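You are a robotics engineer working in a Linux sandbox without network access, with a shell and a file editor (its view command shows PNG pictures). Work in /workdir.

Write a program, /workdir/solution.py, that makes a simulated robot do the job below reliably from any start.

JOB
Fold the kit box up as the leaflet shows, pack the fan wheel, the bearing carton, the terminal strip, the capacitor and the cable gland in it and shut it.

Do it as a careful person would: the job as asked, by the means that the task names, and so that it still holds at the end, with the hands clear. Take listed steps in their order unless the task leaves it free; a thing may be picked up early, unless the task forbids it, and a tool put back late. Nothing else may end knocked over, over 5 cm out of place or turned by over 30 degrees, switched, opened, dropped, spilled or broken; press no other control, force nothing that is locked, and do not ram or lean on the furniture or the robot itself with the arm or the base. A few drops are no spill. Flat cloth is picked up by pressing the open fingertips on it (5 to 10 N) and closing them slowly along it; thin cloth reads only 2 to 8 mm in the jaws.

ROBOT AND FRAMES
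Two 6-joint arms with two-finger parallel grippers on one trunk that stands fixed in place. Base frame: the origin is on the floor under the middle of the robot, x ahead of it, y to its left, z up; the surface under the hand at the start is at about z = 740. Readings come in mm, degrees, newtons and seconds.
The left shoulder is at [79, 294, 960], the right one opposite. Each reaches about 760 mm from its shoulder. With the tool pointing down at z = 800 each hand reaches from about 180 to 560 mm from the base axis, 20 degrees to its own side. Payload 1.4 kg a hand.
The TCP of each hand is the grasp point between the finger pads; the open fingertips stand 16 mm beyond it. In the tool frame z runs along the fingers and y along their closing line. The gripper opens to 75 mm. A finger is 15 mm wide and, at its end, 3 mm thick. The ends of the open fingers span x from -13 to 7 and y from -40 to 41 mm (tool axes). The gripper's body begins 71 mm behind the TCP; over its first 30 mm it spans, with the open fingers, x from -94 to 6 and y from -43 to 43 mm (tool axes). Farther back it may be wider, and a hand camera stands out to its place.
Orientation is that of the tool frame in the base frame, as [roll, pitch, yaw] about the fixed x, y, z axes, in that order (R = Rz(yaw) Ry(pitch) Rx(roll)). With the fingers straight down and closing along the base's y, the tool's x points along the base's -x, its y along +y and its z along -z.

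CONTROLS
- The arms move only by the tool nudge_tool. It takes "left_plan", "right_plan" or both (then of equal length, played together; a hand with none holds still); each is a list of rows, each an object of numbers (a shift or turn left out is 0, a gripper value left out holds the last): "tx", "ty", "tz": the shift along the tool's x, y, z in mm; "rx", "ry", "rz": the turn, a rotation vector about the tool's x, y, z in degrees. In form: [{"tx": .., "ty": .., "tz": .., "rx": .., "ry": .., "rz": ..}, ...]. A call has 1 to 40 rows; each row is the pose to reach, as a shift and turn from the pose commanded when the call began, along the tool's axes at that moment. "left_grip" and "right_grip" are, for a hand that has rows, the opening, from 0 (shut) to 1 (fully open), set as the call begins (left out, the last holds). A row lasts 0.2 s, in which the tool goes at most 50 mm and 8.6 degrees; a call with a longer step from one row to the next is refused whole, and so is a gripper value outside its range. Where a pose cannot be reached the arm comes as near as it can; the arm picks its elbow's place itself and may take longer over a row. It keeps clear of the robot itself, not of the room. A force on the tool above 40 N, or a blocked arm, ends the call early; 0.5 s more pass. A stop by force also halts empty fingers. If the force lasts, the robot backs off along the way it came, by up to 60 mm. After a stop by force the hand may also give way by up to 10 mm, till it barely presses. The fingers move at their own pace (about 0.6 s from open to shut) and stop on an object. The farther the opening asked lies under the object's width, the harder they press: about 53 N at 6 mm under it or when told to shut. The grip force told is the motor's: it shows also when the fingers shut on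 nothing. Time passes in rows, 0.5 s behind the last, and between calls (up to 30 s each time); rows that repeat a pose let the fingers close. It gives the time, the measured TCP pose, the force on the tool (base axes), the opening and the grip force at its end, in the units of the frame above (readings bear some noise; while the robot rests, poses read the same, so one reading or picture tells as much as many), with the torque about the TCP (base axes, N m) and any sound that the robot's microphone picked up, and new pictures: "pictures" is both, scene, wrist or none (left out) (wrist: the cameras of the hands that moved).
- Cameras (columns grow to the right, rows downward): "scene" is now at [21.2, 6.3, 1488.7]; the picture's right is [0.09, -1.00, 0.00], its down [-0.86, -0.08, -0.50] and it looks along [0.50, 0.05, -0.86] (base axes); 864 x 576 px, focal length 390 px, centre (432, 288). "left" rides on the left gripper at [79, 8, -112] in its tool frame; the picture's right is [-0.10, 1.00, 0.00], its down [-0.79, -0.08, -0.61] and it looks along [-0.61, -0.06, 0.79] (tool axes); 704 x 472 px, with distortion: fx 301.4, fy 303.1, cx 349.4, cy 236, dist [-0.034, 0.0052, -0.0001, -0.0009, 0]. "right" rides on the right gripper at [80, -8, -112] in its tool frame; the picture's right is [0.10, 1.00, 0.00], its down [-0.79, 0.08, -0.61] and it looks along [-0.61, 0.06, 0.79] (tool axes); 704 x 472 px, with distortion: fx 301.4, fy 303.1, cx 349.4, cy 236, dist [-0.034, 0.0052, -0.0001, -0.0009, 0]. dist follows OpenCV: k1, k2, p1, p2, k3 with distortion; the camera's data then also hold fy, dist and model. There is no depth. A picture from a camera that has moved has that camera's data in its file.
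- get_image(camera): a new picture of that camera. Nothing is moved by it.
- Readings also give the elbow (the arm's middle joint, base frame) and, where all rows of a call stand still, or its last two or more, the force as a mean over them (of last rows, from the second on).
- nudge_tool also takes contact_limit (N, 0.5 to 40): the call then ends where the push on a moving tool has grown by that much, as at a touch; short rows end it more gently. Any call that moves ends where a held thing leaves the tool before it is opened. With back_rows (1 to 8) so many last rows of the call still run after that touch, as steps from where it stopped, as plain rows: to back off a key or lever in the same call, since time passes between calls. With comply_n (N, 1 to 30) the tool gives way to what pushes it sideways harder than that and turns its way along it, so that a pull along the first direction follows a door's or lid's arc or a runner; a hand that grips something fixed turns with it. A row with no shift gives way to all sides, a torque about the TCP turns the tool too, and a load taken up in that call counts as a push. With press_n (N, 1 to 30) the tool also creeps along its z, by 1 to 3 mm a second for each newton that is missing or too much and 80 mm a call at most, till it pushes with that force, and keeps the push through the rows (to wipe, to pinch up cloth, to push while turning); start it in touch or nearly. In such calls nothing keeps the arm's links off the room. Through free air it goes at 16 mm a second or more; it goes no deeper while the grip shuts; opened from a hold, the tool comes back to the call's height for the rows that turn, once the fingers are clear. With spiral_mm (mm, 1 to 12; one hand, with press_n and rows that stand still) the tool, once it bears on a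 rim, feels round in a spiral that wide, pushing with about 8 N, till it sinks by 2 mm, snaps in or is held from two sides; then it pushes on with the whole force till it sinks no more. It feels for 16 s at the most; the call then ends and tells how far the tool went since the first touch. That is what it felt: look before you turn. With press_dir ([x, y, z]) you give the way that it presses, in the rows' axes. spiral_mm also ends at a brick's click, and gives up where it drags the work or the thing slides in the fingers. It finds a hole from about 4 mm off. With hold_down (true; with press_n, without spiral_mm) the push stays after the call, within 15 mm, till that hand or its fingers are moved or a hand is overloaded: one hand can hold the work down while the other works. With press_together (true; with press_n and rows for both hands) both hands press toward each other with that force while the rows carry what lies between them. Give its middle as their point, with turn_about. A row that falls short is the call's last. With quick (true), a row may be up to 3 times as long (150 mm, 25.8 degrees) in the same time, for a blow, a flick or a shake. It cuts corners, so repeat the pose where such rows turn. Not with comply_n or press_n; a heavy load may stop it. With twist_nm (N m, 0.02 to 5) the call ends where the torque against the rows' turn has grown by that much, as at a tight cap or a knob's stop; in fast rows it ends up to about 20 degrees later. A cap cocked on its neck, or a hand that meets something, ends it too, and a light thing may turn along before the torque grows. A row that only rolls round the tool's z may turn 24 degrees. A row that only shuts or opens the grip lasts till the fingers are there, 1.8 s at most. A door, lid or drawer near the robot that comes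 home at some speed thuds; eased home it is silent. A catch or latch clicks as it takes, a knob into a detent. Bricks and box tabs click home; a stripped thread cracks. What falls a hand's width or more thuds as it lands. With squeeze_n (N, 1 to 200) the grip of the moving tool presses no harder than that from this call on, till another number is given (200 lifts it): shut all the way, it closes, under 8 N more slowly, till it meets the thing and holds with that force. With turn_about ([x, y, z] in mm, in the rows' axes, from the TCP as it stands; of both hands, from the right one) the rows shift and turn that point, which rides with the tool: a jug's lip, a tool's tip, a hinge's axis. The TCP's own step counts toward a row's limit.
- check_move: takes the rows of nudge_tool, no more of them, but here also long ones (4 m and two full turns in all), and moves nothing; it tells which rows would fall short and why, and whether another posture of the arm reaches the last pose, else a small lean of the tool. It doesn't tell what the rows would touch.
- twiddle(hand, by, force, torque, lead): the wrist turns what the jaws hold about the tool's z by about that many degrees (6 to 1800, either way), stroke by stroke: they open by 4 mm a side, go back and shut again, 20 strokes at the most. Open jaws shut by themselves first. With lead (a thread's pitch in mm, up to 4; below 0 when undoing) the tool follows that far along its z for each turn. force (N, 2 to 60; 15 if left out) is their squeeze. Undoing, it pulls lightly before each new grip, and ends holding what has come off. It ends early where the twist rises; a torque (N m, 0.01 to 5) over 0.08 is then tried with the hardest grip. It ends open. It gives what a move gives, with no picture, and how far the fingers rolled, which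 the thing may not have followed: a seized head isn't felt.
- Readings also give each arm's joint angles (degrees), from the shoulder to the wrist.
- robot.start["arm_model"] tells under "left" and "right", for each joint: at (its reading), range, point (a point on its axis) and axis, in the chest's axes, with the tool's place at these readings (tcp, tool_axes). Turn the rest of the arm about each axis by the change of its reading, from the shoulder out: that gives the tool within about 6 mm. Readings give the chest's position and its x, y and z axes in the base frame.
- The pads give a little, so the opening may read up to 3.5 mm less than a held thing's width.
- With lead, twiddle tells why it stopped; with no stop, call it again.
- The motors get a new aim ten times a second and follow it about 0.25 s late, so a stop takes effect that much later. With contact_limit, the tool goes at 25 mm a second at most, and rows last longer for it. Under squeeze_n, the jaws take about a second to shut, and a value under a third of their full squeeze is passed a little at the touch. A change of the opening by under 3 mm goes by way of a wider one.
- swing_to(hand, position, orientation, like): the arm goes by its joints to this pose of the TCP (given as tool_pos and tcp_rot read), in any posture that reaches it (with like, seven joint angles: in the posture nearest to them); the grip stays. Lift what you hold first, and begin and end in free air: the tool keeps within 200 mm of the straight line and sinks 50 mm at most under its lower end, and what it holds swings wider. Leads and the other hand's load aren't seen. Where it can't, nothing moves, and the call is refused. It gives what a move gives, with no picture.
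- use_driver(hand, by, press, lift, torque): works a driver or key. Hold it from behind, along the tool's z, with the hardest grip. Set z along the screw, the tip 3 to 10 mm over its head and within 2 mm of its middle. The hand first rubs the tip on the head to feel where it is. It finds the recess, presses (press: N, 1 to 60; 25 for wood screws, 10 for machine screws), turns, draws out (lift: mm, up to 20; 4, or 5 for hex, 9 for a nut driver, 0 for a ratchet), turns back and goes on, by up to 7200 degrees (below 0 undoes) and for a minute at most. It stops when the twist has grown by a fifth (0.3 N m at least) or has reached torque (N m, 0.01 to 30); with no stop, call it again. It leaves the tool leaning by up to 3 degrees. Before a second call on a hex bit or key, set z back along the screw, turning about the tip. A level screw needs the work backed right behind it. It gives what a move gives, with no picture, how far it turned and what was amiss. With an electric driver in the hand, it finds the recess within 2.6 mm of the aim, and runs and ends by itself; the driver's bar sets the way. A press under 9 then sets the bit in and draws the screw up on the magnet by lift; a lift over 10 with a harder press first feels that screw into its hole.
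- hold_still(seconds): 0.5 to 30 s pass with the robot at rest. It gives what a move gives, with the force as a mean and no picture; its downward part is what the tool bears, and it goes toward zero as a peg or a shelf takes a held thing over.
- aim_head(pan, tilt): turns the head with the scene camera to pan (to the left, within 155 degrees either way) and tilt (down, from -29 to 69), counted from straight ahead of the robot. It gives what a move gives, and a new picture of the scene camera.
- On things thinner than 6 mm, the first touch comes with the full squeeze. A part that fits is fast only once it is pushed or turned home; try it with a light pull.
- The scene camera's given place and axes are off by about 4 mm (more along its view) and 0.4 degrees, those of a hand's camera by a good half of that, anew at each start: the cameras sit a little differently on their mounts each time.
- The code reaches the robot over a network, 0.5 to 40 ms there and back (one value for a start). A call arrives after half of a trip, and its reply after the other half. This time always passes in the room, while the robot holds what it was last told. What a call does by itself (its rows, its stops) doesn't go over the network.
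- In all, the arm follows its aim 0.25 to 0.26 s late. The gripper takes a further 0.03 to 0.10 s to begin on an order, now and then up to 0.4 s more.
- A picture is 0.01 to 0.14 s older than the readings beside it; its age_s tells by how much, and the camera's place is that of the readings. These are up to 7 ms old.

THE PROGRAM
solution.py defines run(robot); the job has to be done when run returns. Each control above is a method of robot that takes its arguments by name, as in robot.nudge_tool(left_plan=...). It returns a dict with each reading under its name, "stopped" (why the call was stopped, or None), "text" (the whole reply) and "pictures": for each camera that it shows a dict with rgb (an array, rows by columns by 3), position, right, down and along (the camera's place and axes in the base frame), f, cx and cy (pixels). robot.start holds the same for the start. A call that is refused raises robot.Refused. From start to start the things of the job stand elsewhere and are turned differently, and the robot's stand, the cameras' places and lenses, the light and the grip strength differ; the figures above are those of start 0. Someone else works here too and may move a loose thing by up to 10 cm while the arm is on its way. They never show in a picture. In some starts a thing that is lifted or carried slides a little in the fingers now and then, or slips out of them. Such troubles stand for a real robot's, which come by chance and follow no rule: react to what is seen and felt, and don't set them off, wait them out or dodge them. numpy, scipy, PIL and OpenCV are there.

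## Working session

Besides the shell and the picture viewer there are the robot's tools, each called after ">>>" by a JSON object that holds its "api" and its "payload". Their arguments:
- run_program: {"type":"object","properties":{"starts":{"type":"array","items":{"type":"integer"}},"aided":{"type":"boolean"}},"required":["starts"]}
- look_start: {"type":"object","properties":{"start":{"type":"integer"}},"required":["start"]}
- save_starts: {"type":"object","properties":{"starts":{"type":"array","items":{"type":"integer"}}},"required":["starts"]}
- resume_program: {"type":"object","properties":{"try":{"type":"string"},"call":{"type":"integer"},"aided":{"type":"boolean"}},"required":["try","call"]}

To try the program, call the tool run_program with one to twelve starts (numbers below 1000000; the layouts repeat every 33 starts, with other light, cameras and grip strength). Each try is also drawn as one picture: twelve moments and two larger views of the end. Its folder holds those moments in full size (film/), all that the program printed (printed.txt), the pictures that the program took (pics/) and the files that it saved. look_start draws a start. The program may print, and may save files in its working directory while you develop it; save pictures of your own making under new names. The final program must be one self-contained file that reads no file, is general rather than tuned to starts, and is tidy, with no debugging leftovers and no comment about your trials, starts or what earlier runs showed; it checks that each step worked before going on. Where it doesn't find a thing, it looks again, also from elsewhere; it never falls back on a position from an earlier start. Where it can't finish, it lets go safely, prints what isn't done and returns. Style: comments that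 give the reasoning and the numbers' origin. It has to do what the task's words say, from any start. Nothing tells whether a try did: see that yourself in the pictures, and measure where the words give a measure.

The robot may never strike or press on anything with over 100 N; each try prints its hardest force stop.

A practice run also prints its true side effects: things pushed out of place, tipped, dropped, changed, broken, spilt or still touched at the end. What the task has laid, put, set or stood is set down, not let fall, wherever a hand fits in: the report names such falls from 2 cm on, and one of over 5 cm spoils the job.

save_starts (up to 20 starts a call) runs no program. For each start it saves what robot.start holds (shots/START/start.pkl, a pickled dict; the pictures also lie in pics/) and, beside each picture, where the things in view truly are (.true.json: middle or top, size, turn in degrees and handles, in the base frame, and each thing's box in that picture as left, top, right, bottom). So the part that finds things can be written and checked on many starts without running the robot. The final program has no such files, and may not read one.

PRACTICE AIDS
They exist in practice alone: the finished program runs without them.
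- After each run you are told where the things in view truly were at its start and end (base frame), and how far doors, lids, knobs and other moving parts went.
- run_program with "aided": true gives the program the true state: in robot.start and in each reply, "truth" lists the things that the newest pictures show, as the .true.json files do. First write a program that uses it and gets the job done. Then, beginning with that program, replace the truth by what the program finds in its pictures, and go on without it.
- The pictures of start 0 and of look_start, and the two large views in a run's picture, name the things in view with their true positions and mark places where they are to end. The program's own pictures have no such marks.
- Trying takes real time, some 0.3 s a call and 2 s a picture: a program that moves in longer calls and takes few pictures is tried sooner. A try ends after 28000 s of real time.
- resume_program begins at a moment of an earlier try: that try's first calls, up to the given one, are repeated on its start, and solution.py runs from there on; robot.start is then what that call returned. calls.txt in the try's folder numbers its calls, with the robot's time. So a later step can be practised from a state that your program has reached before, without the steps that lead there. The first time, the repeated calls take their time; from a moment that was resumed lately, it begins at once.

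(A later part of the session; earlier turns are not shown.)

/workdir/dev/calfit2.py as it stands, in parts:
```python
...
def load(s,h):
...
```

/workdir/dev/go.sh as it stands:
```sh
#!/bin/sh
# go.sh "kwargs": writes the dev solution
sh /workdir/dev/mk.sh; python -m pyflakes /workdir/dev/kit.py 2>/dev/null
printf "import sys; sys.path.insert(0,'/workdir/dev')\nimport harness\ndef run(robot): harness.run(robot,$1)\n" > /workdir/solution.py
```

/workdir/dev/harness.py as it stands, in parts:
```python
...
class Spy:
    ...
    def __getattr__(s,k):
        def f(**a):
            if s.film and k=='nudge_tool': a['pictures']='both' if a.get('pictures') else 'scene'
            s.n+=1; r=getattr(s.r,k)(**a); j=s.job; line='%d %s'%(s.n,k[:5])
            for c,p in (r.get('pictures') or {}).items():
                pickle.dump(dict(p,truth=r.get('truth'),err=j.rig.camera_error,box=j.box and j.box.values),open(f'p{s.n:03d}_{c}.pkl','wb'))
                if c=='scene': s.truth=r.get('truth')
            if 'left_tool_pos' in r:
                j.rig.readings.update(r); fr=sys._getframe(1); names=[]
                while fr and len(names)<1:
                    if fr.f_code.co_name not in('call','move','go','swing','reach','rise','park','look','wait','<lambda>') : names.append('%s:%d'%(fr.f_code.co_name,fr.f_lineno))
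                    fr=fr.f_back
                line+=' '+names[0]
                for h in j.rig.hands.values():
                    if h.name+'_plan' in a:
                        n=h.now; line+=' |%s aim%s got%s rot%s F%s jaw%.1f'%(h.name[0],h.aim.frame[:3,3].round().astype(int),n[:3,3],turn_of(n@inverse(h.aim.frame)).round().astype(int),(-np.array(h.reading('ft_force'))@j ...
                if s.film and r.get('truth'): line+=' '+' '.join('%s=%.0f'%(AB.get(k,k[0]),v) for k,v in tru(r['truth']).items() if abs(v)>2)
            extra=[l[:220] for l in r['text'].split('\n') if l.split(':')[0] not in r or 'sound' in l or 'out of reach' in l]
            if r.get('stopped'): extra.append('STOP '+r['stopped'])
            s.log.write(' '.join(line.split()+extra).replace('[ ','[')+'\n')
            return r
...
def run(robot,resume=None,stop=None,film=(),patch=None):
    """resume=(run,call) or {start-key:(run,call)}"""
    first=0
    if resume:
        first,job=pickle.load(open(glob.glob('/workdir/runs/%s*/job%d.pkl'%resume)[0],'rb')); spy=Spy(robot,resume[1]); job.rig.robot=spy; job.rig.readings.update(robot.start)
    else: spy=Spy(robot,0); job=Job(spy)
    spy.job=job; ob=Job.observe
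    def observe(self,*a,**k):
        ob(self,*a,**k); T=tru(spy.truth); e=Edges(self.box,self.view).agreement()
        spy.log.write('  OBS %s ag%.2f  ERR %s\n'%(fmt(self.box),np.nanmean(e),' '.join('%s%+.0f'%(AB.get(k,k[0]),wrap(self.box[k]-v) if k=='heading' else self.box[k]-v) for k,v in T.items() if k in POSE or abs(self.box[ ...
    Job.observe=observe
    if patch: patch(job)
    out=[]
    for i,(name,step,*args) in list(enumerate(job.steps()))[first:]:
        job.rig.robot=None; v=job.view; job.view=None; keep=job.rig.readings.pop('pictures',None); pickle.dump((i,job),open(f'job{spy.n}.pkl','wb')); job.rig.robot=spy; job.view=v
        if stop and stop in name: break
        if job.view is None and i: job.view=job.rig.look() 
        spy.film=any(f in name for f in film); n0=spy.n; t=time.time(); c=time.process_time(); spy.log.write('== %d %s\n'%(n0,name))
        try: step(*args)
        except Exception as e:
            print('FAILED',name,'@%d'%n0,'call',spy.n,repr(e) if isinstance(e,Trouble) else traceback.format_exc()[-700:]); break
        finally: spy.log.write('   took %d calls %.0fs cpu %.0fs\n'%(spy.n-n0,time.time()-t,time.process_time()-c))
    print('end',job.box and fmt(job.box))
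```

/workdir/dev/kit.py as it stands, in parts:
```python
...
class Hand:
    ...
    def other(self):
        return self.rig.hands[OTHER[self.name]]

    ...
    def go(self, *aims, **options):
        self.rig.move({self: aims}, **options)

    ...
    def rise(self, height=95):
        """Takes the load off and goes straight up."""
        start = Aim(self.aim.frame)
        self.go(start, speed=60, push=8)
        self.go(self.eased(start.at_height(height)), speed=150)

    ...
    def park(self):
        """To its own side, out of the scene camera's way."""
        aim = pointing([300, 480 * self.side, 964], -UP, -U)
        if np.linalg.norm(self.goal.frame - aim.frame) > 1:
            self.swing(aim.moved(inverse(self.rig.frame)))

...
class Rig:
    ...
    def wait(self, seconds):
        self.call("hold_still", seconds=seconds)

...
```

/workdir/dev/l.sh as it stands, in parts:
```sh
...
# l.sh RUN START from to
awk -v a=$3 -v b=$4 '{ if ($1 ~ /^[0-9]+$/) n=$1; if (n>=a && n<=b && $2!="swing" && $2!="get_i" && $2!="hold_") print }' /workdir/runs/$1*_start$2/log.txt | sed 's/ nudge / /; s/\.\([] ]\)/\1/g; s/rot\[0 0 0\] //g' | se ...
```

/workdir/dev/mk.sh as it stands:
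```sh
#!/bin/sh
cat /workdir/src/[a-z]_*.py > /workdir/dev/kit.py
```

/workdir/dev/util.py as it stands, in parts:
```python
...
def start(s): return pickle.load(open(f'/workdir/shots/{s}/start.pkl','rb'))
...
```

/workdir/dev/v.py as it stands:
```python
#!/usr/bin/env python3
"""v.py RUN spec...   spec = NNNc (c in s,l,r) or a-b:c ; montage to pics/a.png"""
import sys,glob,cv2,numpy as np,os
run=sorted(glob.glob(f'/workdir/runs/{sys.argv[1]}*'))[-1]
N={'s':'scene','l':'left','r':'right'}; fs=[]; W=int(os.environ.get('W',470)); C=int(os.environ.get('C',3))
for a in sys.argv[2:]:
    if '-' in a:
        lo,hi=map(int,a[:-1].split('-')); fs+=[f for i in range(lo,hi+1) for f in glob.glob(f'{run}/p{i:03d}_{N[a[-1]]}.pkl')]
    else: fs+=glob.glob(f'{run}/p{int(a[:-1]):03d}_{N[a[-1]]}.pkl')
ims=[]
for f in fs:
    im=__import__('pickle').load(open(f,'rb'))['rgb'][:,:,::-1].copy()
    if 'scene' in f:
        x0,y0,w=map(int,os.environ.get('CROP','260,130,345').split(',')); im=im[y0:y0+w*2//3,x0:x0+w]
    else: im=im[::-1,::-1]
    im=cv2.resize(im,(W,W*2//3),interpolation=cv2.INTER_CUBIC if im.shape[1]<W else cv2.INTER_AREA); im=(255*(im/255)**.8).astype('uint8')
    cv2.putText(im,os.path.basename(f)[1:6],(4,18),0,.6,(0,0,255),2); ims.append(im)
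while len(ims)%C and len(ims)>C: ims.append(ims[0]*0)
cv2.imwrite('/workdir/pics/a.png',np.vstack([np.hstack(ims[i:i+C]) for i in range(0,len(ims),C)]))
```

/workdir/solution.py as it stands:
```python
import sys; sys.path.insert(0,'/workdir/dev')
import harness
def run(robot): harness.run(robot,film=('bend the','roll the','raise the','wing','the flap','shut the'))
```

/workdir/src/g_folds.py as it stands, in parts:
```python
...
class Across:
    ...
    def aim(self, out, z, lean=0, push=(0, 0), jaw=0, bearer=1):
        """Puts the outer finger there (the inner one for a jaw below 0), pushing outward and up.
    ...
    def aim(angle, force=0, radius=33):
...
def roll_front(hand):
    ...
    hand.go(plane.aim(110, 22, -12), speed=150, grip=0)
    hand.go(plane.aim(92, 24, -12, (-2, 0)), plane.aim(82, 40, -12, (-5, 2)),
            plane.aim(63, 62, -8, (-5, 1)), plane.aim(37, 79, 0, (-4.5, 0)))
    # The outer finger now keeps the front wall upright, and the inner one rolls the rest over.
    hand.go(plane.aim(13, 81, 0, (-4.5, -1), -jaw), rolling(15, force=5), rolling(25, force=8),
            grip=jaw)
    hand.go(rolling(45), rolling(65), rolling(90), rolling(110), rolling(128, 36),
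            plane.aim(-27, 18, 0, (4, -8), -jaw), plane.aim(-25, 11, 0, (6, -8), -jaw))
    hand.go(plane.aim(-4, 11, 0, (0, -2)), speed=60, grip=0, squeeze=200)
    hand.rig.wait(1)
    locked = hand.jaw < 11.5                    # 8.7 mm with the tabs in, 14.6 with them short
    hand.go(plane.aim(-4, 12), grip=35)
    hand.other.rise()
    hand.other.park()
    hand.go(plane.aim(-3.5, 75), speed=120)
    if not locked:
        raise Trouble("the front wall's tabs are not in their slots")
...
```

>>> {"api": "run_program", "payload": {"starts": [2,0,22,29], "aided": true}}

```text
start 2: the program ran to its end; ended at 466 s after 265 calls; force stops 0; side effects: kit box front is still touched; kit box inner is still touched; picture: runs/082_start2/film.png
truly, at the start (base frame, mm): kit box middle [417.0, -13.0, 741.0], turned -98.0 degrees; fan wheel middle [566.0, -423.0, 749.0], turned -169.0 degrees; kit box inside top [418.0, -13.0, 743.0], turned -98.0 degrees; bearing carton middle [265.0, 294.0, 748.0], turned 178.0 degrees; terminal strip middle [558.0, 206.0, 751.0], turned -131.0 degrees; capacitor middle [339.0, 214.0, 749.0], turned 88.0 degrees; cable gland middle [454.0, -399.0, 751.0], turned 80.0 degrees; kit box right front ear middle [307.0, -133.0, 741.0], turned to -0.0 degrees (shut 90.0, open 0.0); kit box left front ear middle [344.0, 132.0, 741.0], turned to -0.0 degrees (shut 90.0, open 0.0); kit box right side middle [398.0, -146.0, 741.0], turned to 0.0 degrees (shut 90.0, open 0.0); kit box front wall middle [328.0, -1.0, 741.0], turned to -0.0 degrees (shut 90.0, open 0.0); kit box wall top middle [303.0, 3.0, 741.0], turned to -0.0 degrees (shut 90.0, open 0.0); kit box inner wall middle [277.0, 6.0, 741.0],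 turned to -0.0 degrees (shut 90.0, open 0.0); kit box left side middle [435.0, 120.0, 741.0], turned to 0.0 degrees (shut 90.0, open 0.0); kit box right back ear middle [486.0, -158.0, 741.0], turned to 0.0 degrees (shut 90.0, open 0.0); kit box left back ear middle [523.0, 108.0, 741.0], turned to 0.0 degrees (shut 90.0, open 0.0)
truly, at the end (base frame, mm): kit box middle [295.0, 413.0, 948.0], turned -180.0 degrees; fan wheel middle [566.0, -423.0, 749.0], turned -169.0 degrees; kit box inside top [296.0, 411.0, 949.0], turned -180.0 degrees; terminal strip middle [475.0, 227.0, 751.0], turned 172.0 degrees; capacitor middle [337.0, 231.0, 749.0], turned 168.0 degrees; cable gland middle [454.0, -399.0, 751.0], turned 80.0 degrees; kit box inner wall middle [301.0, 473.0, 974.0], turned to 112.0 degrees (shut 90.0, open 0.0); kit box front wall middle [301.0, 479.0, 972.0], turned to 90.1 degrees (shut 90.0, open 0.0); kit box wall top middle [306.0, 475.0, 995.0], turned to 68.0 degrees (shut 90.0, open 0.0); kit box left front ear middle [383.0, 476.0, 954.0], turned to 89.6 degrees (shut 90.0, open 0.0); kit box right side middle [191.0, 412.0, 995.0], turned to 88.2 degrees (shut 90.0, open 0.0); kit box left side middle [410.0, 412.0, 945.0], turned to 88.2 degrees (shut 90.0, open 0.0); kit box right back ear middle [216.0, 348.0, 988.0], turned to 87.7 degrees (shut 90.0, open 0.0); kit box left back ear middle [385.0, 349.0, 950.0], turned to 89.0 degrees (shut 90.0, open 0.0); kit box back wall middle [295.0, 324.0, 945.0], turned to -3.9 degrees (shut 90.0, open 0.0); kit box lid middle [288.0, 246.0, 917.0], turned to -20.2 degrees (shut 90.0, open 0.0)
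truly, parts that move: kit box right front ear turns from 90 (shut) to 0 (open) degrees: -0 at the start, -27.7 to 146 on the way, 87.1 at the end; kit box left front ear turns from 90 (shut) to 0 (open) degrees: -0 at the start, -27.9 to 147.3 on the way, 89.6 at the end; kit box right side turns from 90 (shut) to 0 (open) degrees: 0 at the start, 0 to 146 on the way, 88.2 at the end; kit box front wall turns from 90 (shut) to 0 (open) degrees: -0 at the start, -0.1 to 91.2 on the way, 90.1 at the end; kit box wall top turns from 90 (shut) to 0 (open) degrees: -0 at the start, -0 to 97.6 on the way, 68 at the end; kit box inner wall turns from 90 (shut) to 0 (open) degrees: -0 at the start, -0 to 112.5 on the way, 112 at the end; kit box left side turns from 90 (shut) to 0 (open) degrees: 0 at the start, 0 to 146.1 on the way, 88.2 at the end; kit box right back ear turns from 90 (shut) to 0 (open) degrees: 0 at the start, -27.6 to 153.2 on the way, 87.7 at the end
moving the box: the right hand cannot reach; looking again
moving the box: the right hand cannot reach; looking again
moving the box: the right hand cannot reach; looking again
moving the box: the right hand cannot reach; looking again
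moving the box: the right hand cannot reach; looking again
bending the back wall: moving the box did not work; looking again
moving the box: the right hand cannot reach; looking again
moving the box: the right hand cannot reach; looking again
moving the box: the right hand cannot reach; looking again
moving the box: swing_to was refused: it found no way there; nothing moved; looking again
moving the box: swing_to was refused: it found no way there; nothing moved; looking again
FAILED turn the box back @244 call 265 Trouble('moving the box did not work')
end (209,319,16) fw=78 wt=83 iw=86 bw=35 ls=85 lfe=73 lbe=92 rs=79 rfe=88 rbe=94

start 0: the program ran to its end; ended at 525 s after 294 calls; force stops 0; side effects: kit box front is still touched; kit box inner is still touched; picture: runs/082_start0/film.png
truly, at the start (base frame, mm): kit box middle [486.0, -15.0, 741.0], turned 85.0 degrees; fan wheel middle [401.0, -261.0, 749.0], turned -123.0 degrees; kit box inside top [484.0, -15.0, 743.0], turned 85.0 degrees; bearing carton middle [472.0, 406.0, 748.0], turned 70.0 degrees; terminal strip middle [313.0, 348.0, 751.0], turned -77.0 degrees; capacitor middle [537.0, 262.0, 749.0], turned 109.0 degrees; cable gland middle [499.0, -220.0, 751.0], turned 36.0 degrees; kit box right lid wing middle [321.0, 123.0, 741.0], turned to 0.0 degrees (shut 90.0, open 0.0); kit box right back ear middle [409.0, 126.0, 741.0], turned to 0.0 degrees (shut 90.0, open 0.0); kit box left lid wing middle [301.0, -123.0, 741.0], turned to 0.0 degrees (shut 90.0, open 0.0); kit box lid flap middle [234.0, 6.0, 741.0], turned to -0.0 degrees (shut 90.0, open 0.0); kit box lid middle [313.0, 0.0, 741.0], turned to -0.0 degrees (shut 90.0, open 0.0); kit box right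 side middle [497.0, 119.0, 741.0], turned to 0.0 degrees (shut 90.0, open 0.0); kit box left back ear middle [387.0, -141.0, 741.0], turned to 0.0 degrees (shut 90.0, open 0.0); kit box back wall middle [397.0, -7.0, 741.0], turned to -0.0 degrees (shut 90.0, open 0.0); kit box left side middle [475.0, -148.0, 741.0], turned to 0.0 degrees (shut 90.0, open 0.0)
truly, at the end (base frame, mm): kit box middle [292.0, 423.0, 951.0], turned -180.0 degrees; fan wheel middle [410.0, -347.0, 749.0], turned -132.0 degrees; kit box inside top [292.0, 421.0, 953.0], turned -180.0 degrees; capacitor middle [537.0, 262.0, 749.0], turned 109.0 degrees; cable gland middle [470.0, -396.0, 751.0], turned 22.0 degrees; kit box inner wall middle [296.0, 483.0, 978.0], turned to 111.0 degrees (shut 90.0, open 0.0); kit box front wall middle [296.0, 489.0, 976.0], turned to 90.0 degrees (shut 90.0, open 0.0); kit box wall top middle [300.0, 485.0, 999.0], turned to 69.1 degrees (shut 90.0, open 0.0); kit box right front ear middle [213.0, 485.0, 990.0], turned to 89.6 degrees (shut 90.0, open 0.0); kit box right side middle [185.0, 422.0, 993.0], turned to 88.3 degrees (shut 90.0, open 0.0); kit box left side middle [406.0, 423.0, 955.0], turned to 88.3 degrees (shut 90.0, open 0.0); kit box right back ear middle [210.0, 357.0, 987.0], turned to 86.6 degrees (shut 90.0, open 0.0); kit box left back ear middle [381.0, 359.0, 958.0], turned to 89.6 degrees (shut 90.0, open 0.0); kit box back wall middle [292.0, 334.0, 948.0], turned to -2.7 degrees (shut 90.0, open 0.0); kit box lid middle [288.0, 255.0, 923.0], turned to -18.0 degrees (shut 90.0, open 0.0); kit box right lid wing middle [166.0, 251.0, 943.0], turned to 1.1 degrees (shut 90.0, open 0.0)
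truly, parts that move: kit box right lid wing turns from 90 (shut) to 0 (open) degrees: 0 at the start, 0 to 1.4 on the way, 1.1 at the end; kit box right back ear turns from 90 (shut) to 0 (open) degrees: 0 at the start, -29.7 to 150.5 on the way, 86.6 at the end; kit box left lid wing turns from 90 (shut) to 0 (open) degrees: 0 at the start, 0 to 0.6 on the way, 0.5 at the end; kit box lid flap turns from 90 (shut) to 0 (open) degrees: -0 at the start, -10.6 to 0.6 on the way, -1.4 at the end; kit box lid turns from 90 (shut) to 0 (open) degrees: -0 at the start, -37.2 to 0.1 on the way, -18 at the end; kit box right side turns from 90 (shut) to 0 (open) degrees: 0 at the start, 0 to 147.1 on the way, 88.3 at the end; kit box left back ear turns from 90 (shut) to 0 (open) degrees: 0 at the start, -19.6 to 155.2 on the way, 89.6 at the end; kit box back wall turns from 90 (shut) to 0 (open) degrees: -0 at the start, -4.2 to 0.3 on the way, -2.7 at the end
moving the box: left hand out of reach, approached as far as the arm can; looking again
moving the box: the right hand cannot reach; looking again
moving the box: the right hand cannot reach; looking again
moving the box: the right hand cannot reach; looking again
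moving the box: the right hand cannot reach; looking again
moving the box: the right hand cannot reach; looking again
bending the back wall: moving the box did not work; looking again
moving the box: the right hand cannot reach; looking again
moving the box: the right hand cannot reach; looking again
moving the box: the right hand cannot reach; looking again
moving the box: the right hand cannot reach; looking again
moving the box: the right hand cannot reach; looking again
FAILED turn the box back @283 call 294 Trouble('moving the box did not work')
end (369,546,-91) fw=73 wt=88 iw=96 bw=21 ls=78 lfe=83 lbe=91 rs=72 rfe=89 rbe=91

start 22: the program ran to its end; ended at 146 s after 100 calls; force stops 0; side effects: none; picture: runs/082_start22/film.png
truly, at the start (base frame, mm): kit box middle [357.0, -150.0, 741.0], turned -100.0 degrees; fan wheel middle [432.0, -461.0, 749.0], turned -139.0 degrees; kit box inside top [359.0, -150.0, 743.0], turned -100.0 degrees; bearing carton middle [468.0, 291.0, 748.0], turned -92.0 degrees; terminal strip middle [496.0, 214.0, 751.0], turned -76.0 degrees; capacitor middle [239.0, 185.0, 749.0], turned -16.0 degrees; cable gland middle [335.0, -437.0, 751.0], turned -87.0 degrees; kit box right side middle [333.0, -282.0, 741.0], turned to 0.0 degrees (shut 90.0, open 0.0); kit box right back ear middle [421.0, -298.0, 741.0], turned to 0.0 degrees (shut 90.0, open 0.0); kit box right lid wing middle [508.0, -303.0, 741.0], turned to 0.0 degrees (shut 90.0, open 0.0); kit box right front ear middle [243.0, -266.0, 741.0], turned to -0.0 degrees (shut 90.0, open 0.0); kit box back wall middle [445.0, -166.0, 741.0], turned to -0.0 degrees (shut 90.0, open 0.0); kit box lid middle [528.0, -181.0, 741.0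], turned to -0.0 degrees (shut 90.0, open 0.0); kit box front wall middle [269.0, -134.0, 741.0], turned to -0.0 degrees (shut 90.0, open 0.0); kit box wall top middle [244.0, -130.0, 741.0], turned to -0.0 degrees (shut 90.0, open 0.0); kit box inner wall middle [219.0, -125.0, 741.0], turned to -0.0 degrees (shut 90.0, open 0.0)
truly, at the end (base frame, mm): kit box middle [357.0, -150.0, 741.0], turned -100.0 degrees; fan wheel middle [432.0, -461.0, 749.0], turned -139.0 degrees; kit box inside top [359.0, -150.0, 743.0], turned -100.0 degrees; bearing carton middle [468.0, 291.0, 748.0], turned -92.0 degrees; terminal strip middle [496.0, 214.0, 751.0], turned -76.0 degrees; capacitor middle [274.0, 347.0, 749.0], turned 14.0 degrees; cable gland middle [335.0, -437.0, 751.0], turned -87.0 degrees; kit box right side middle [333.0, -282.0, 741.0], turned to 0.0 degrees (shut 90.0, open 0.0); kit box right back ear middle [421.0, -298.0, 741.0], turned to 0.0 degrees (shut 90.0, open 0.0); kit box right front ear middle [243.0, -266.0, 741.0], turned to -0.0 degrees (shut 90.0, open 0.0); kit box right lid wing middle [508.0, -303.0, 741.0], turned to 0.0 degrees (shut 90.0, open 0.0); kit box back wall middle [445.0, -166.0, 741.0], turned to -0.0 degrees (shut 90.0, open 0.0); kit box front wall middle [269.0, -134.0, 741.0], turned to -0.0 degrees (shut 90.0, open 0.0); kit box wall top middle [244.0, -130.0, 741.0], turned to -0.0 degrees (shut 90.0, open 0.0); kit box inner wall middle [219.0, -125.0, 741.0], turned to -0.0 degrees (shut 90.0, open 0.0); kit box lid middle [528.0, -181.0, 741.0], turned to -0.0 degrees (shut 90.0, open 0.0)
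truly, parts that move: kit box right side turns from 90 (shut) to 0 (open) degrees: 0 at the start, 0 to 0 on the way, 0 at the end; kit box right back ear turns from 90 (shut) to 0 (open) degrees: 0 at the start, 0 to 0 on the way, 0 at the end; kit box right lid wing turns from 90 (shut) to 0 (open) degrees: 0 at the start, 0 to 0 on the way, 0 at the end; kit box right front ear turns from 90 (shut) to 0 (open) degrees: -0 at the start, -0 to -0 on the way, -0 at the end; kit box back wall turns from 90 (shut) to 0 (open) degrees: -0 at the start, -0 to -0 on the way, -0 at the end; kit box lid turns from 90 (shut) to 0 (open) degrees: -0 at the start, -0 to -0 on the way, -0 at the end; kit box front wall turns from 90 (shut) to 0 (open) degrees: -0 at the start, -0 to -0 on the way, -0 at the end; kit box wall top turns from 90 (shut) to 0 (open) degrees: -0 at the start, -0 to -0 on the way, -0 at the end
setting the capacitor aside: the capacitor is not in the fingers; looking again
FAILED make room @57 call 100 Trouble('setting the capacitor aside did not work')
end (347,-147,-10)

start 29: the program ran to its end; ended at 493 s after 276 calls; force stops 0; side effects: kit box front is still touched; kit box inner is still touched; picture: runs/082_start29/film.png
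truly, at the start (base frame, mm): kit box middle [472.0, 4.0, 741.0], turned -67.0 degrees; fan wheel middle [605.0, -213.0, 749.0], turned -41.0 degrees; kit box inside top [473.0, 5.0, 743.0], turned -67.0 degrees; bearing carton middle [563.0, 271.0, 748.0], turned -74.0 degrees; terminal strip middle [450.0, 233.0, 751.0], turned 74.0 degrees; capacitor middle [635.0, 277.0, 749.0], turned -20.0 degrees; cable gland middle [582.0, -288.0, 751.0], turned -49.0 degrees; kit box right front ear middle [439.0, -155.0, 741.0], turned to -0.0 degrees (shut 90.0, open 0.0)
truly, at the end (base frame, mm): kit box middle [255.0, 451.0, 951.0], turned -176.0 degrees; fan wheel middle [465.0, -413.0, 749.0], turned -55.0 degrees; kit box inside top [256.0, 449.0, 952.0], turned -176.0 degrees; bearing carton middle [455.0, 416.0, 748.0], turned -72.0 degrees; terminal strip middle [450.0, 233.0, 751.0], turned 74.0 degrees; capacitor middle [479.0, 322.0, 749.0], turned 4.0 degrees; cable gland middle [473.0, -334.0, 751.0], turned -52.0 degrees; kit box inner wall middle [272.0, 507.0, 981.0], turned to 107.4 degrees (shut 90.0, open 0.0); kit box front wall middle [271.0, 514.0, 980.0], turned to 89.8 degrees (shut 90.0, open 0.0); kit box wall top middle [284.0, 507.0, 998.0], turned to 72.9 degrees (shut 90.0, open 0.0); kit box right front ear middle [202.0, 506.0, 1027.0], turned to 89.6 degrees (shut 90.0, open 0.0); kit box left front ear middle [340.0, 515.0, 933.0], turned to 89.6 degrees (shut 90.0, open 0.0); kit box right side middle [175.0, 441.0, 1032.0], turned to 88.5 degrees (shut 90.0, open 0.0); kit box left side middle [360.0, 454.0, 906.0], turned to 88.6 degrees (shut 90.0, open 0.0); kit box right back ear middle [194.0, 380.0, 1008.0], turned to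 88.2 degrees (shut 90.0, open 0.0); kit box left back ear middle [337.0, 390.0, 911.0], turned to 87.9 degrees (shut 90.0, open 0.0)
truly, parts that move: kit box right front ear turns from 90 (shut) to 0 (open) degrees: -0 at the start, -29.6 to 146 on the way, 89.6 at the end; kit box left side turns from 90 (shut) to 0 (open) degrees: 0 at the start, 0 to 147 on the way, 88.6 at the end; kit box left back ear turns from 90 (shut) to 0 (open) degrees: 0 at the start, -29.5 to 152.8 on the way, 87.9 at the end; kit box left front ear turns from 90 (shut) to 0 (open) degrees: -0 at the start, -29.5 to 144.1 on the way, 89.6 at the end; kit box left lid wing turns from 90 (shut) to 0 (open) degrees: 0 at the start, 0 to 0.5 on the way, 0.4 at the end; kit box front wall turns from 90 (shut) to 0 (open) degrees: -0 at the start, -8.9 to 91.3 on the way, 89.8 at the end; kit box wall top turns from 90 (shut) to 0 (open) degrees: -0 at the start, -0 to 97.8 on the way, 72.9 at the end; kit box inner wall turns from 90 (shut) to 0 (open) degrees: -0 at the start, -0 to 110.5 on the way, 107.4 at the end
moving the box: the right hand cannot reach; looking again
moving the box: the right hand cannot reach; looking again
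moving the box: the right hand cannot reach; looking again
moving the box: the right hand cannot reach; looking again
moving the box: the right hand cannot reach; looking again
bending the back wall: moving the box did not work; looking again
moving the box: the right hand cannot reach; looking again
moving the box: stopped (right hand): the arm was blocked; the commanded pose is now the measured one; looking again
moving the box: swing_to was refused: it found no way there; nothing moved; looking again
moving the box: swing_to was refused: it found no way there; nothing moved; looking again
moving the box: swing_to was refused: it found no way there; nothing moved; looking again
FAILED turn the box back @259 call 276 Trouble('moving the box did not work')
end (71,377,8) fw=54 wt=59 iw=75 bw=46 ls=62 lfe=76 lbe=73 rs=70 rfe=71 rbe=105
```

```bash
cd /workdir; grep -E "^==|OBS" runs/082_start2/log.txt | tail -22 | head -9 | cut -c1-140; awk '/^== .* bend the front/,/^== .* bend the back/' runs/082_start2/log.txt | grep -v -E "swing|get_i|hold_s" | sed 's/ nudge / /; s/\.\([] ]\)/\1/g; s/rot\[0 0 0\] //g; s/ [lr][bf]e=[0-9]*//g' | cut -c1-160; for s in 0 29; do grep -E "^==|OBS" runs/082_start$s/log.txt | awk '/turn the front/,/roll the/' | cut -c1-120; done
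```

```text
== 173 straighten the right side
  OBS (381,6,-2) ls=84 lfe=83 lbe=93 rs=85 rfe=80 rbe=93 ag0.97  ERR x+5 y+10 h+0
== 180 turn the front wall to the left hand
  OBS (372,-23,-75) ls=85 lfe=86 lbe=90 rs=80 rfe=84 rbe=91 ag0.95  ERR x+5 y+10 h+0
  OBS (378,-15,-86) ls=86 lfe=86 lbe=90 rs=80 rfe=85 rbe=91 ag0.92  ERR x+5 y+10 h+0
== 200 bend the front wall
  OBS (378,-14,-86) fw=21 ls=85 lfe=86 lbe=90 rs=83 rfe=85 rbe=90 ag0.93  ERR x+5 y+9 h-0
== 217 roll the front wall over
  OBS (461,298,111) fw=86 wt=90 iw=90 ls=86 lfe=78 lbe=90 rs=86 rfe=84 rbe=94 ag0.17  ERR x+159 y-112 h-159 iw-19 fw-4 wt+19 lfe-12 rbe+6
== 200 bend the front wall
202 tip_over_wall:1234 |r aim[25 -112 20] got[24.8 -114.7 20.1] F[0 0 0] jaw34.9 x=373 y=-25 h=-86 rs=84
204 hold_down:1070 |l aim[-85 12 12] got[-85.1 14.7 16.1] F[0 0 0] jaw0.0 x=373 y=-25 h=-86 rs=84 ls=82
205 hold_down:1071 |l aim[-85 12 3] got[-90.2 6.2 -0.3] rot[-1 1 0] F[1 -1 -23] jaw0.0 x=373 y=-25 h=-86 rs=84 ls=82
206 tip_over_wall:1236 |r aim[25 -112 20] got[23.6 -111.9 20.8] F[-2 -1 -1] jaw2.0 x=373 y=-25 h=-86 rs=90 ls=82
207 tip_over_wall:1237 |r aim[-14 -112 78] got[-16 -112.3 78.9] rot[0 1 1] F[-4 0 2] jaw2.0 x=372 y=-7 h=-86 fw=43 rs=90 ls=82
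208 hold_ tip_over_wall:1238 x=372 y=-7 h=-86 fw=43 rs=90 ls=82
209 tip_over_wall:1239 |r aim[7 -112 59] got[4.7 -111.1 60.6] F[0 0 1] jaw2.0 x=372 y=-17 h=-86 fw=27 rs=90 ls=82
210 tip_over_wall:1240 |l aim[-85 12 3] got[-84.4 12.7 6.5] F[0 -1 0] jaw0.0 x=373 y=-16 h=-86 fw=26 rs=90 ls=82
211 tip_over_wall:1241 |l aim[-135 12 103] got[-137.2 9.4 98.7] F[0 0 0] jaw0.0 x=374 y=-14 h=-87 rs=89 fw=25 ls=82
212 tip_over_wall:1242 |r aim[25 -112 20] got[22.7 -111 21.4] rot[1 0 0] F[0 0 0] jaw2.0 x=373 y=-23 h=-86 rs=90 fw=21
213 tip_over_wall:1243 |r aim[25 -112 20] got[24 -111.8 20.3] F[0 0 0] jaw30.0 x=373 y=-23 h=-86 rs=87 fw=21
214 tip_over_wall:1244 |r aim[73 -112 84] got[72.2 -114.5 81.3] rot[0 -1 0] F[0 0 1] jaw30.0 x=373 y=-23 h=-86 rs=87 fw=21
  OBS (378,-14,-86) fw=21 ls=85 rs=83 ag0.93  ERR x+5 y+9 h-0
   took 17 calls 84s cpu 1s
== 217 roll the front wall over
220 hold_down:1070 |r aim[40 0 12] got[38.8 0.5 15.6] F[0 0 -1] jaw11.8 x=373 y=-23 h=-86 rs=87 ls=82 fw=21
221 hold_down:1071 |r aim[40 0 3] got[42.2 -7.5 2.4] rot[-1 -1 0] F[-3 1 -25] jaw11.7 x=373 y=-24 h=-86 rs=87 ls=82 fw=21
222 roll_front:1262 |l aim[-176 0 22] got[-175.5 1.3 23.3] F[-1 1 0] jaw0.0 x=373 y=-24 h=-86 fw=21 rs=87 ls=82
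223 roll_front:1263 |l aim[-104 0 79] got[-89.2 0.2 84.4] rot[0 -3 0] F[2 2 0] jaw0.0 x=373 y=-24 h=-86 iw=7 wt=8 fw=71 rs=86 ls=82
224 roll_front:1266 |l aim[-82 0 84] got[-72 0.6 81.6] rot[0 -2 0] F[6 1 0] jaw47.7 x=373 y=-24 h=-86 iw=12 wt=16 fw=91 rs=86 ls=82
225 roll_front:1268 |l aim[-66 0 11] got[-72.9 -0.8 11.2] rot[0 2 0] F[-5 0 -7] jaw48.8 x=373 y=-24 h=-86 fw=89 wt=98 iw=60 rs=90 ls=90
226 roll_front:1270 |l aim[-62 0 11] got[-62.6 -0.7 13.2] rot[0 -1 0] F[0 -2 -2] jaw8.3 x=373 y=-23 h=-86 iw=111 fw=90 wt=69 rs=88 ls=88
227 hold_ roll_front:1271 x=373 y=-23 h=-86 iw=111 fw=90 wt=69 rs=88 ls=88
228 roll_front:1273 |l aim[-62 0 12] got[-58 0.4 16.4] rot[0 -1 0] F[-1 0 -1] jaw35.7 x=373 y=-23 h=-86 iw=81 fw=87 wt=68 rs=88 ls=88
229 roll_front:1274 |r aim[40 0 3] got[39.8 -1.2 6.7] rot[-1 0 0] F[-1 1 0] jaw11.7 x=374 y=-22 h=-86 iw=80 fw=87 wt=68 rs=88 ls=88
230 roll_front:1274 |r aim[40 0 95] got[40.2 -2.8 90.7] rot[-1 0 0] F[1 0 1] jaw11.8 x=373 y=-18 h=-87 iw=79 fw=86 wt=65 rs=88 ls=88
232 roll_front:1276 |l aim[-63 0 75] got[-65.2 -3.6 71.9] rot[-1 0 0] F[-1 -1 0] jaw35.5 x=368 y=-10 h=-87 iw=79 fw=86 wt=62 rs=88 ls=88
233 roll_front:1280 |l aim[-63 0 58] got[-64.8 -1.6 58.6] F[0 1 0] jaw10.9 x=372 y=-19 h=-86 iw=104 fw=89 wt=71 rs=89 ls=89
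234 roll_front:1281 |l aim[-63 0 48] got[-70.8 -3.4 23.1] rot[-1 2 0] F[-1 0 0] jaw8.7 x=370 y=-16 h=-86 iw=110 fw=90 wt=70 rs=88 ls=88 bw=2
235 roll_front:1282 |l aim[-63 0 48] got[-67.3 -4.3 42.6] rot[0 1 0] F[0 1 0] jaw8.6 x=370 y=-19 h=-86 iw=109 fw=90 wt=71 rs=88 ls=88
236 roll_front:1282 |l aim[-63 0 95] got[-67.6 -2.8 89.6] rot[0 1 0] F[1 1 1] jaw8.6 x=371 y=-20 h=-86 iw=109 fw=90 wt=71 rs=88 ls=88
  OBS (461,298,111) fw=86 wt=90 iw=90 ls=86 rs=86 ag0.17  ERR x+159 y-112 h-159 iw-19 fw-4 wt+19 lfe-12 rbe+6
   took 21 calls 100s cpu 2s
== 238 bend the back wall
== 208 turn the front wall to the left hand
  OBS (375,-19,-67) ls=82 lfe=84 lbe=92 rs=78 rfe=83 rbe=92 ag0.96  ERR x+4 y-3 h-0 rbe+4
  OBS (377,-15,-82) ls=82 lfe=84 lbe=92 rs=79 rfe=83 rbe=90 ag0.94  ERR x+4 y-3 h+0
  OBS (378,-14,-84) ls=82 lfe=84 lbe=91 rs=78 rfe=83 rbe=90 ag0.91  ERR x+5 y-2 h-0
== 239 bend the front wall
  OBS (378,-13,-85) fw=19 ls=82 lfe=83 lbe=91 rs=84 rfe=85 rbe=91 ag0.91  ERR x+5 y-3 h-1
== 256 roll the front wall over
== 195 turn the front wall to the left hand
  OBS (367,-22,-81) ls=86 lfe=85 lbe=88 rs=78 rfe=82 rbe=93 ag0.90  ERR x+6 y+8 h-0 rbe+4
  OBS (376,-13,-88) ls=86 lfe=84 lbe=89 rs=78 rfe=83 rbe=91 ag0.90  ERR x+6 y+7 h+0
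== 215 bend the front wall
  OBS (376,-11,-88) fw=19 ls=86 lfe=84 lbe=90 rs=83 rfe=86 rbe=93 ag0.90  ERR x+6 y+7 h-0
== 232 roll the front wall over
```

```bash
cd /workdir; for f in $(grep -l "^shut\|^low" runs/0[3-6]*/printed.txt | tail -4); do echo $f; grep -E "^(128|low|shut|w |open|front|seat|top|press)" $f | cut -c1-200 | head -9; done; grep -h -i -E "click" runs/082_start*/log.txt | cut -c1-200 | head -3; grep -l -i click runs/*/printed.txt | tail -3; sed -n 6,16p dev/s2.py | cut -c1-220
```

```text
    def __init__(s,g,h,p,e,lam=None):
        s.g=g; s.h=h; s.p=np.r_[p,0.]; s.e=np.r_[unit(e),0]; x=np.cross(s.e,UP)
        P=(g.B@np.r_[s.p,1])[:2]; d=np.array([60,SG[h]*300])-P if lam is None else np.array([0,SG[h]])
        s.x=x*np.sign((g.B[:2,:2]@x[:2])@d); s.dr=0; s.lam=lam or 0
    def y(s,rho): return s.e*cosd(rho)+UP*sind(rho)
    def R(s,rho):
        z=s.e*sind(rho)-UP*cosd(rho); return frame(z*cosd(s.lam)-s.x*sind(s.lam),s.x)
    def W(s,d,z,rho,G,N=0,share=1,fe=0):
        y=s.y(rho+s.dr); c=s.p+s.e*d+UP*z+y*G/2; F=-N*UP+fe*s.e
        return tip(c,s.R(rho+s.dr)),np.r_[F,np.cross(y*G/2*(1-2*share),F)]
    def C(s,d,z,rho,fe=0,fz=0,M=0,G=0):
```

```bash
cd /workdir; grep -l -E "shut" runs/0[1-6]*/printed.txt | tr '\n' ' '; for f in $(grep -l -E "^ *[0-9]* *(low|128)" runs/0[1-6]*/printed.txt | tail -3); do echo $f; cut -c1-220 $f | grep -A7 -E "^ *[0-9]* *128" | head -12; done; grep -rl -i "click" runs/*/calls.txt runs/*/printed.txt runs/*/log.txt | tail; head -c 600 runs/082_start2/calls.txt
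```

```text
runs/023_start3/printed.txt runs/052_start2/printed.txt runs/054_start2/printed.txt runs/055_start2/printed.txt runs/056_start2/printed.txt runs/057_start2/printed.txt runs/054_start2/printed.txt
128 128 rho -1 G 48.0 S 0 in [-35.3  53. ] out [12.7 52.6] F [ -4.1 -20.6] box(406,5,1) fw=90 iw=12 wt=72
129 shut rho -2 G 0.0 S 44 out [-12.1  49.5] F [ -1.5 -16.9] box(406,5,1) fw=91 iw=3.1 wt=88
130 down rho -2 G 0.0 S 44 out [-12.   48.8] F [ -2.3 -19.7] box(406,5,1) fw=91 iw=3.1 wt=90
133 front box(406,5,1) fw=73 iw=5.7 wt=77
runs/055_start2/printed.txt
133 128 rho 1 G 48.4 S 0 in [-27.6  28.9] out [20.8 30.1] F [ 1.  -7.6] box(404,1,1) fw=91 iw=31 lfe=92 rfe=92 wt=99
134 shut rho -1 G 14.7 S 46 in [-15.   29.9] out [-0.3 29.6] F [-1.4 -3.5] box(407,-2,-3) fw=90 iw=73 lfe=90 rfe=90 wt=88
135 down rho -1 G 14.6 S 45 in [-15.4  29.3] out [-0.8 29. ] F [ -3.4 -14.1] box(407,-2,-3) fw=90 iw=74 lfe=90 rfe=90 wt=88
138 front box(393,-5,-3) tilt7 fw=86 iw=56 lfe=89 rfe=89 wt=81
runs/057_start2/printed.txt
127 128 rho 1 G 48.5 S 0 in [-29.8  30.6] out [18.7 31.4] F [ 1.3 -8.7] box(407,5,1) fw=88 iw=31 lfe=90 rfe=90 wt=98
128 low rho 2 G 48.7 S 3 in [-19.6  14.6] out [29.1 15.9] F [ 5.9 -8.4] box(407,5,1) fw=89 iw=60 lfe=90 rfe=90 wt=98
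129 shut rho 0 G 8.7 S 53 in [-8.2 15.6] out [ 0.5 15.7] F [ 0.9 -5. ] box(405,5,0) fw=90 iw=109 lfe=90 rfe=90 wt=71
130 w rho 0 G 8.7 S 53 in [-8.9 15.6] out [-0.2 15.7] F [ 0.2 -5. ] 
131 open rho -0 G 34.6 S 0 in [-22.6  14.8] out [12.  14.7] F [-1.5 -1.2] box(405,5,0) fw=90 iw=106 lfe=90 rfe=90 wt=73
  TXT 133 left row 3 (row 3: the arm would meet the other arm; short by 29.0 mm and 0.0 degrees)
136 front box(405,5,0) fw=90 iw=104 lfe=90 rfe=90 wt=75
1 1.1 s aim_head
2 2.6 s swing_to
3 4.1 s swing_to
4 4.1 s get_image
5 5.1 s get_image
6 8.5 s swing_to
7 9.2 s nudge_tool
8 11.6 s swing_to
9 12.4 s nudge_tool
10 14.3 s swing_to
11 15.0 s nudge_tool
12 17.7 s swing_to
13 18.4 s nudge_tool
14 20.2 s swing_to
15 20.9 s nudge_tool
16 22.4 s swing_to
17 23.1 s nudge_tool
18 24.8 s swing_to
19 25.5 s nudge_tool
20 27.7 s swing_to
21 28.4 s nudge_tool
22 30.4 s swing_to
23 31.1 s nudge_tool
24 33.0 s swing_to
25 33.8 s nudge_tool
26 35.8 s swing_to
27 36.5 s nudge_tool
28 38.0 s swing_to
29 38.7 s nudge_tool
30 42.8 s swing_to
31 42.8 s get_image
```

```bash
cd /workdir; CROP=330,200,210 python dev/v.py 082_start2 224-226s 228s 230s 232s
```

```text
(no output)
```

View /workdir/pics/a.png

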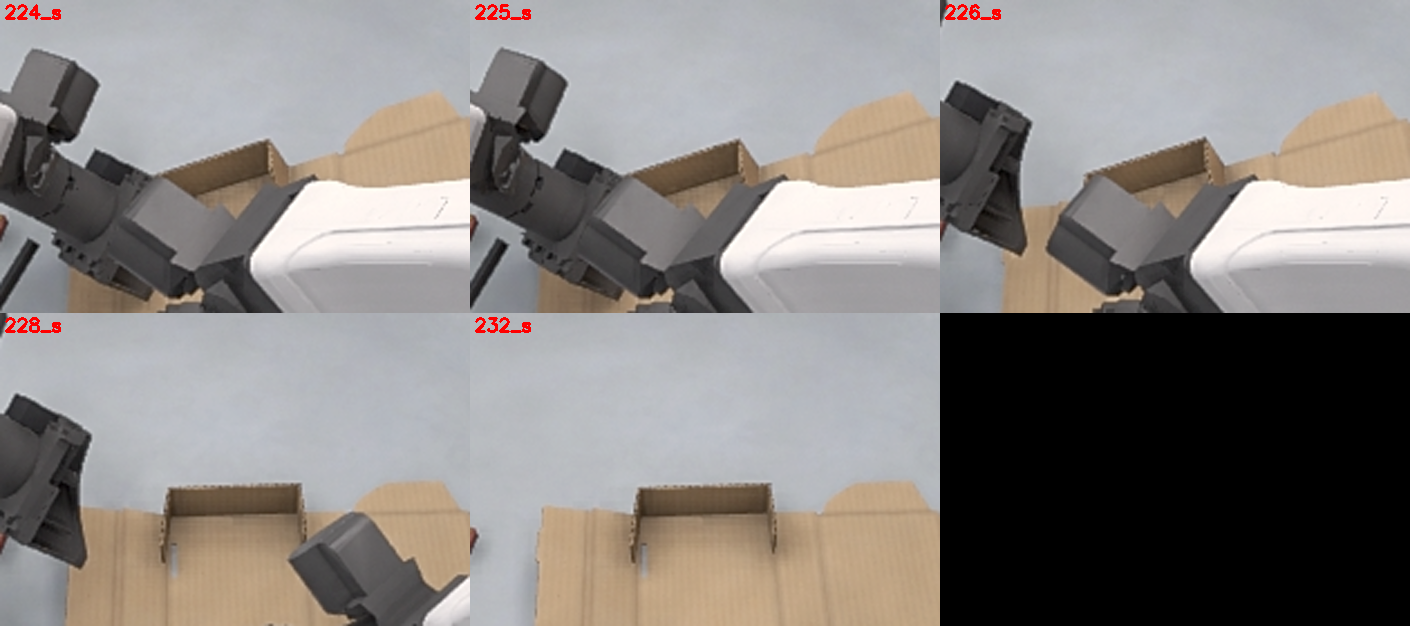

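```bash
cd /workdir; sed -i "s|^run=sorted(glob.glob(f'/workdir/runs/{sys.argv\[1\]}\*'))\[-1\]|run=sorted(glob.glob(f'/workdir/runs/{sys.argv[1]}*'))[0]|" dev/v.py; grep -r -i -h -E "sound|click|TXT" runs/0[4-7]*/printed.txt | cut -c1-150 | sort | uniq -c | sort -rn | head -5; for r in 058 059 060 064 068; do grep -h -o -E "^[0-9]+ [a-z0-9]+ .*iw=[0-9.]+.*" runs/${r}_*/printed.txt | sed -n '1,2p;$p' | cut -c1-170; done; for s in 0 29; do grep -E "roll_front:12(68|70|73|76)" runs/082_start$s/log.txt | sed 's/ nudge / /; s/ [lr][bf]e=[0-9]*//g' | cut -c1-160; done; grep -i -h -E "sound|click" runs/082*/log.txt runs/08[01]*/log.txt| cut -c1-250 | head -3
```

```text
      1   TXT 98 right hand out of reach, approached as far as the arm can: row 2 (row 2: the arm would meet the robot's body; short by 30.0 mm and 3.0 degree
      1   TXT 81 left hand out of reach, approached as far as the arm can: row 10 (row 10: the arm would meet the other arm; short by 2.0 mm and 5.0 degrees)
      1   TXT 74 left hand out of reach, approached as far as the arm can: row 1 (row 1: the arm can't take that pose from this posture; short by 3.0 mm and 4
      1   TXT 73 left hand out of reach, approached as far as the arm can: row 4 (row 4: the arm can't take that pose from this posture; short by 3.0 mm and 2
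      1   TXT 35 right hand out of reach, approached as far as the arm can: row 8 (row 8: the arm would meet the other arm; short by 2.0 mm and 4.0 degrees)
137 resumed box(405,5,0) fw=90 iw=104 wt=75
139 12 rho 0 G 0.0 S 44 out [-2.9 48.3] F [ -0.1 -13.4] box(405,5,0) fw=90 iw=98 wt=80
165 down box(356,5,0) fw=89 iw=98 wt=80
264 roll_front:1268 |l aim[-66 0 11] got[-74.8 -0.9 12.2] rot[0 2 0] F[-7 -1 -7] jaw48.9 x=373 y=-10 h=-84 fw=89 wt=98 iw=60 rs=90
265 roll_front:1270 |l aim[-62 0 11] got[-64.5 0.1 13.7] rot[0 0 0] F[3 3 -5] jaw8.3 x=373 y=-8 h=-84 iw=110 fw=90 wt=70 rs=90
267 roll_front:1273 |l aim[-62 0 12] got[-63.4 -0.5 12.8] rot[0 0 0] F[1 1 0] jaw35.4 x=373 y=-8 h=-84 iw=108 fw=90 wt=70 rs=90
271 roll_front:1276 |l aim[-63 0 75] got[-65.7 -2.3 69.7] rot[-1 1 0] F[0 0 1] jaw35.1 x=370 y=5 h=-84 iw=80 fw=85 wt=61 rs=89 ls=88
240 roll_front:1268 |l aim[-66 0 11] got[-74. 1.5 12.5] rot[0 2 0] F[-5 0 -9] jaw48.5 x=370 y=-18 h=-88 fw=90 wt=98 iw=58 rs=90
241 roll_front:1270 |l aim[-62 0 11] got[-62.7 1.7 14. ] rot[0 -1 0] F[5 1 -3] jaw14.0 x=370 y=-16 h=-88 iw=100 fw=90 wt=71 rs=90
243 roll_front:1273 |l aim[-62 0 12] got[-57.8 2.6 16.8] rot[0 -1 0] F[0 0 -1] jaw35.5 x=370 y=-16 h=-88 iw=78 fw=86 wt=68 rs=90
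247 roll_front:1276 |l aim[-63 0 75] got[-63.2 -2.6 69.9] rot[-1 0 0] F[-1 1 1] jaw35.7 x=365 y=-6 h=-89 iw=79 fw=85 wt=62 ls=90 rs=89
```

```bash
cd /workdir; python - <<'E'
p='src/g_folds.py'; s=open(p).read()
a=s.index('    hand.go(plane.aim(-4, 11, 0, (0, -2)), speed=60')
s=s[:a]+'''    hand.go(plane.aim(-4, 12, 0, (0, -2)), speed=60, grip=0, squeeze=200)
    hand.rig.wait(2)
    # The tabs now stand over their slots.  Under a light grip the fingers slide down the two
    # walls, and drag the inner one down into the slots.
    hand.go(plane.aim(-4, 11, 0, (0, -4)), grip=0, squeeze=17)
    hand.go(plane.aim(-4, 6, 0, (0, -26)), push=2)
    hand.rig.wait(4)
    over_slots = hand.jaw < 11.5                # 8.5 mm then, 14.5 with the tabs short of them
    hand.go(plane.aim(-4, 6, 0, (0, -6)), push=6)
    hand.go(plane.aim(-4, 6, 0, (0, -6)), grip=40, squeeze=200)
    hand.go(plane.aim(-4, 12), plane.aim(-4, 75), speed=120)
    hand.other.rise()
    hand.other.park()
    # A press on top seats the tabs.
    hand.go(plane.aim(-3.5, 58), grip=0, speed=80)
    hand.go(plane.aim(-3.5, 48, 0, (0, -2)), plane.aim(-3.5, 48, 0, (0, -25)), speed=25)
    hand.rig.wait(3)
    hand.rise()


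'''
open(p,'w').write(s)
p='dev/harness.py'; s=open(p).read()
s=s.replace("if l.split(':')[0] not in r or 'sound' in l or 'out of reach' in l]","if l.split(':')[0] not in s.start or 'out of reach' in l]")
open(p,'w').write(s)
E
python -c "
import pickle; print(list(pickle.load(open('/workdir/shots/2/start.pkl','rb'))))"; sh dev/go.sh "resume=('082_start2/',217),stop='pack the',film=('bend the','roll the','raise the','wing','the flap','shut the')"; sed -i "s|glob.glob('/workdir/runs/%s\*/job%d.pkl'%resume)\[0\]|'/workdir/runs/%s/job%d.pkl'%resume|" dev/harness.py
```

```text
['stopped', 'text', 'clock', 'left_tool_pos', 'left_tcp_rot', 'left_ft_force', 'left_wrist_torque', 'left_grip_width', 'left_grip_force', 'left_joint angles', 'left_elbow', 'right_tool_pos', 'right_tcp_rot', 'right_ft_force', 'right_wrist_torque', 'right_grip_width', 'right_grip_force', 'right_joint angles', 'right_elbow', 'chest position', 'chest axes', 'head pan, tilt', 'pictures', 'arm_model']
```

>>> {"api": "resume_program", "payload": {"try": "082_start2", "call": 217, "aided": true}}

```text
start 2: the program ran to its end; ended at 633 s after 125 calls; force stops 0; side effects: none; picture: runs/083_start2/film.png
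truly, at the start (base frame, mm): kit box middle [417.0, -13.0, 741.0], turned -98.0 degrees; fan wheel middle [566.0, -423.0, 749.0], turned -169.0 degrees; kit box inside top [418.0, -13.0, 743.0], turned -98.0 degrees; bearing carton middle [265.0, 294.0, 748.0], turned 178.0 degrees; terminal strip middle [558.0, 206.0, 751.0], turned -131.0 degrees; capacitor middle [339.0, 214.0, 749.0], turned 88.0 degrees; cable gland middle [454.0, -399.0, 751.0], turned 80.0 degrees; kit box right front ear middle [307.0, -133.0, 741.0], turned to -0.0 degrees (shut 90.0, open 0.0); kit box left front ear middle [344.0, 132.0, 741.0], turned to -0.0 degrees (shut 90.0, open 0.0); kit box right side middle [398.0, -146.0, 741.0], turned to 0.0 degrees (shut 90.0, open 0.0); kit box front wall middle [328.0, -1.0, 741.0], turned to -0.0 degrees (shut 90.0, open 0.0); kit box wall top middle [303.0, 3.0, 741.0], turned to -0.0 degrees (shut 90.0, open 0.0); kit box inner wall middle [277.0, 6.0, 741.0], turned to -0.0 degrees (shut 90.0, open 0.0); kit box left side middle [435.0, 120.0, 741.0], turned to 0.0 degrees (shut 90.0, open 0.0); kit box right back ear middle [486.0, -158.0, 741.0], turned to 0.0 degrees (shut 90.0, open 0.0); kit box left back ear middle [523.0, 108.0, 741.0], turned to 0.0 degrees (shut 90.0, open 0.0)
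truly, at the end (base frame, mm): kit box middle [333.0, -2.0, 741.0], turned -92.0 degrees; fan wheel middle [566.0, -423.0, 749.0], turned -169.0 degrees; kit box inside top [335.0, -2.0, 743.0], turned -92.0 degrees; bearing carton middle [265.0, 294.0, 748.0], turned 178.0 degrees; terminal strip middle [472.0, 227.0, 751.0], turned 172.0 degrees; capacitor middle [337.0, 231.0, 749.0], turned 167.0 degrees; cable gland middle [454.0, -399.0, 751.0], turned 80.0 degrees; kit box left side middle [336.0, 110.0, 764.0], turned to 88.7 degrees (shut 90.0, open 0.0); kit box left lid wing middle [451.0, 103.0, 832.0], turned to 83.4 degrees (shut 90.0, open 0.0); kit box right lid wing middle [445.0, -114.0, 832.0], turned to 83.6 degrees (shut 90.0, open 0.0); kit box right side middle [330.0, -114.0, 764.0], turned to 89.4 degrees (shut 90.0, open 0.0); kit box left front ear middle [272.0, 83.0, 765.0], turned to 89.6 degrees (shut 90.0, open 0.0)
truly, parts that move: kit box right front ear turns from 90 (shut) to 0 (open) degrees: -0 at the start, -24.6 to 142.7 on the way, 89.6 at the end; kit box left front ear turns from 90 (shut) to 0 (open) degrees: -0 at the start, -26.8 to 142.6 on the way, 89.6 at the end; kit box right side turns from 90 (shut) to 0 (open) degrees: 0 at the start, 0 to 144.9 on the way, 89.4 at the end; kit box front wall turns from 90 (shut) to 0 (open) degrees: -0 at the start, -0.1 to 92.2 on the way, 89.4 at the end; kit box wall top turns from 90 (shut) to 0 (open) degrees: -0 at the start, -0 to 97.7 on the way, 79.8 at the end; kit box inner wall turns from 90 (shut) to 0 (open) degrees: -0 at the start, -0 to 111.7 on the way, 99.2 at the end; kit box left side turns from 90 (shut) to 0 (open) degrees: 0 at the start, 0 to 145.7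 on the way, 88.7 at the end; kit box right back ear turns from 90 (shut) to 0 (open) degrees: 0 at the start, -24.5 to 155.3 on the way, 89.9 at the end
end (337,8,-1) fw=86 wt=119 iw=68 bw=25 l=42 f=61 ls=91 lfe=81 lbe=94 lw=86 rs=91 rfe=82 rbe=91 rw=86
```

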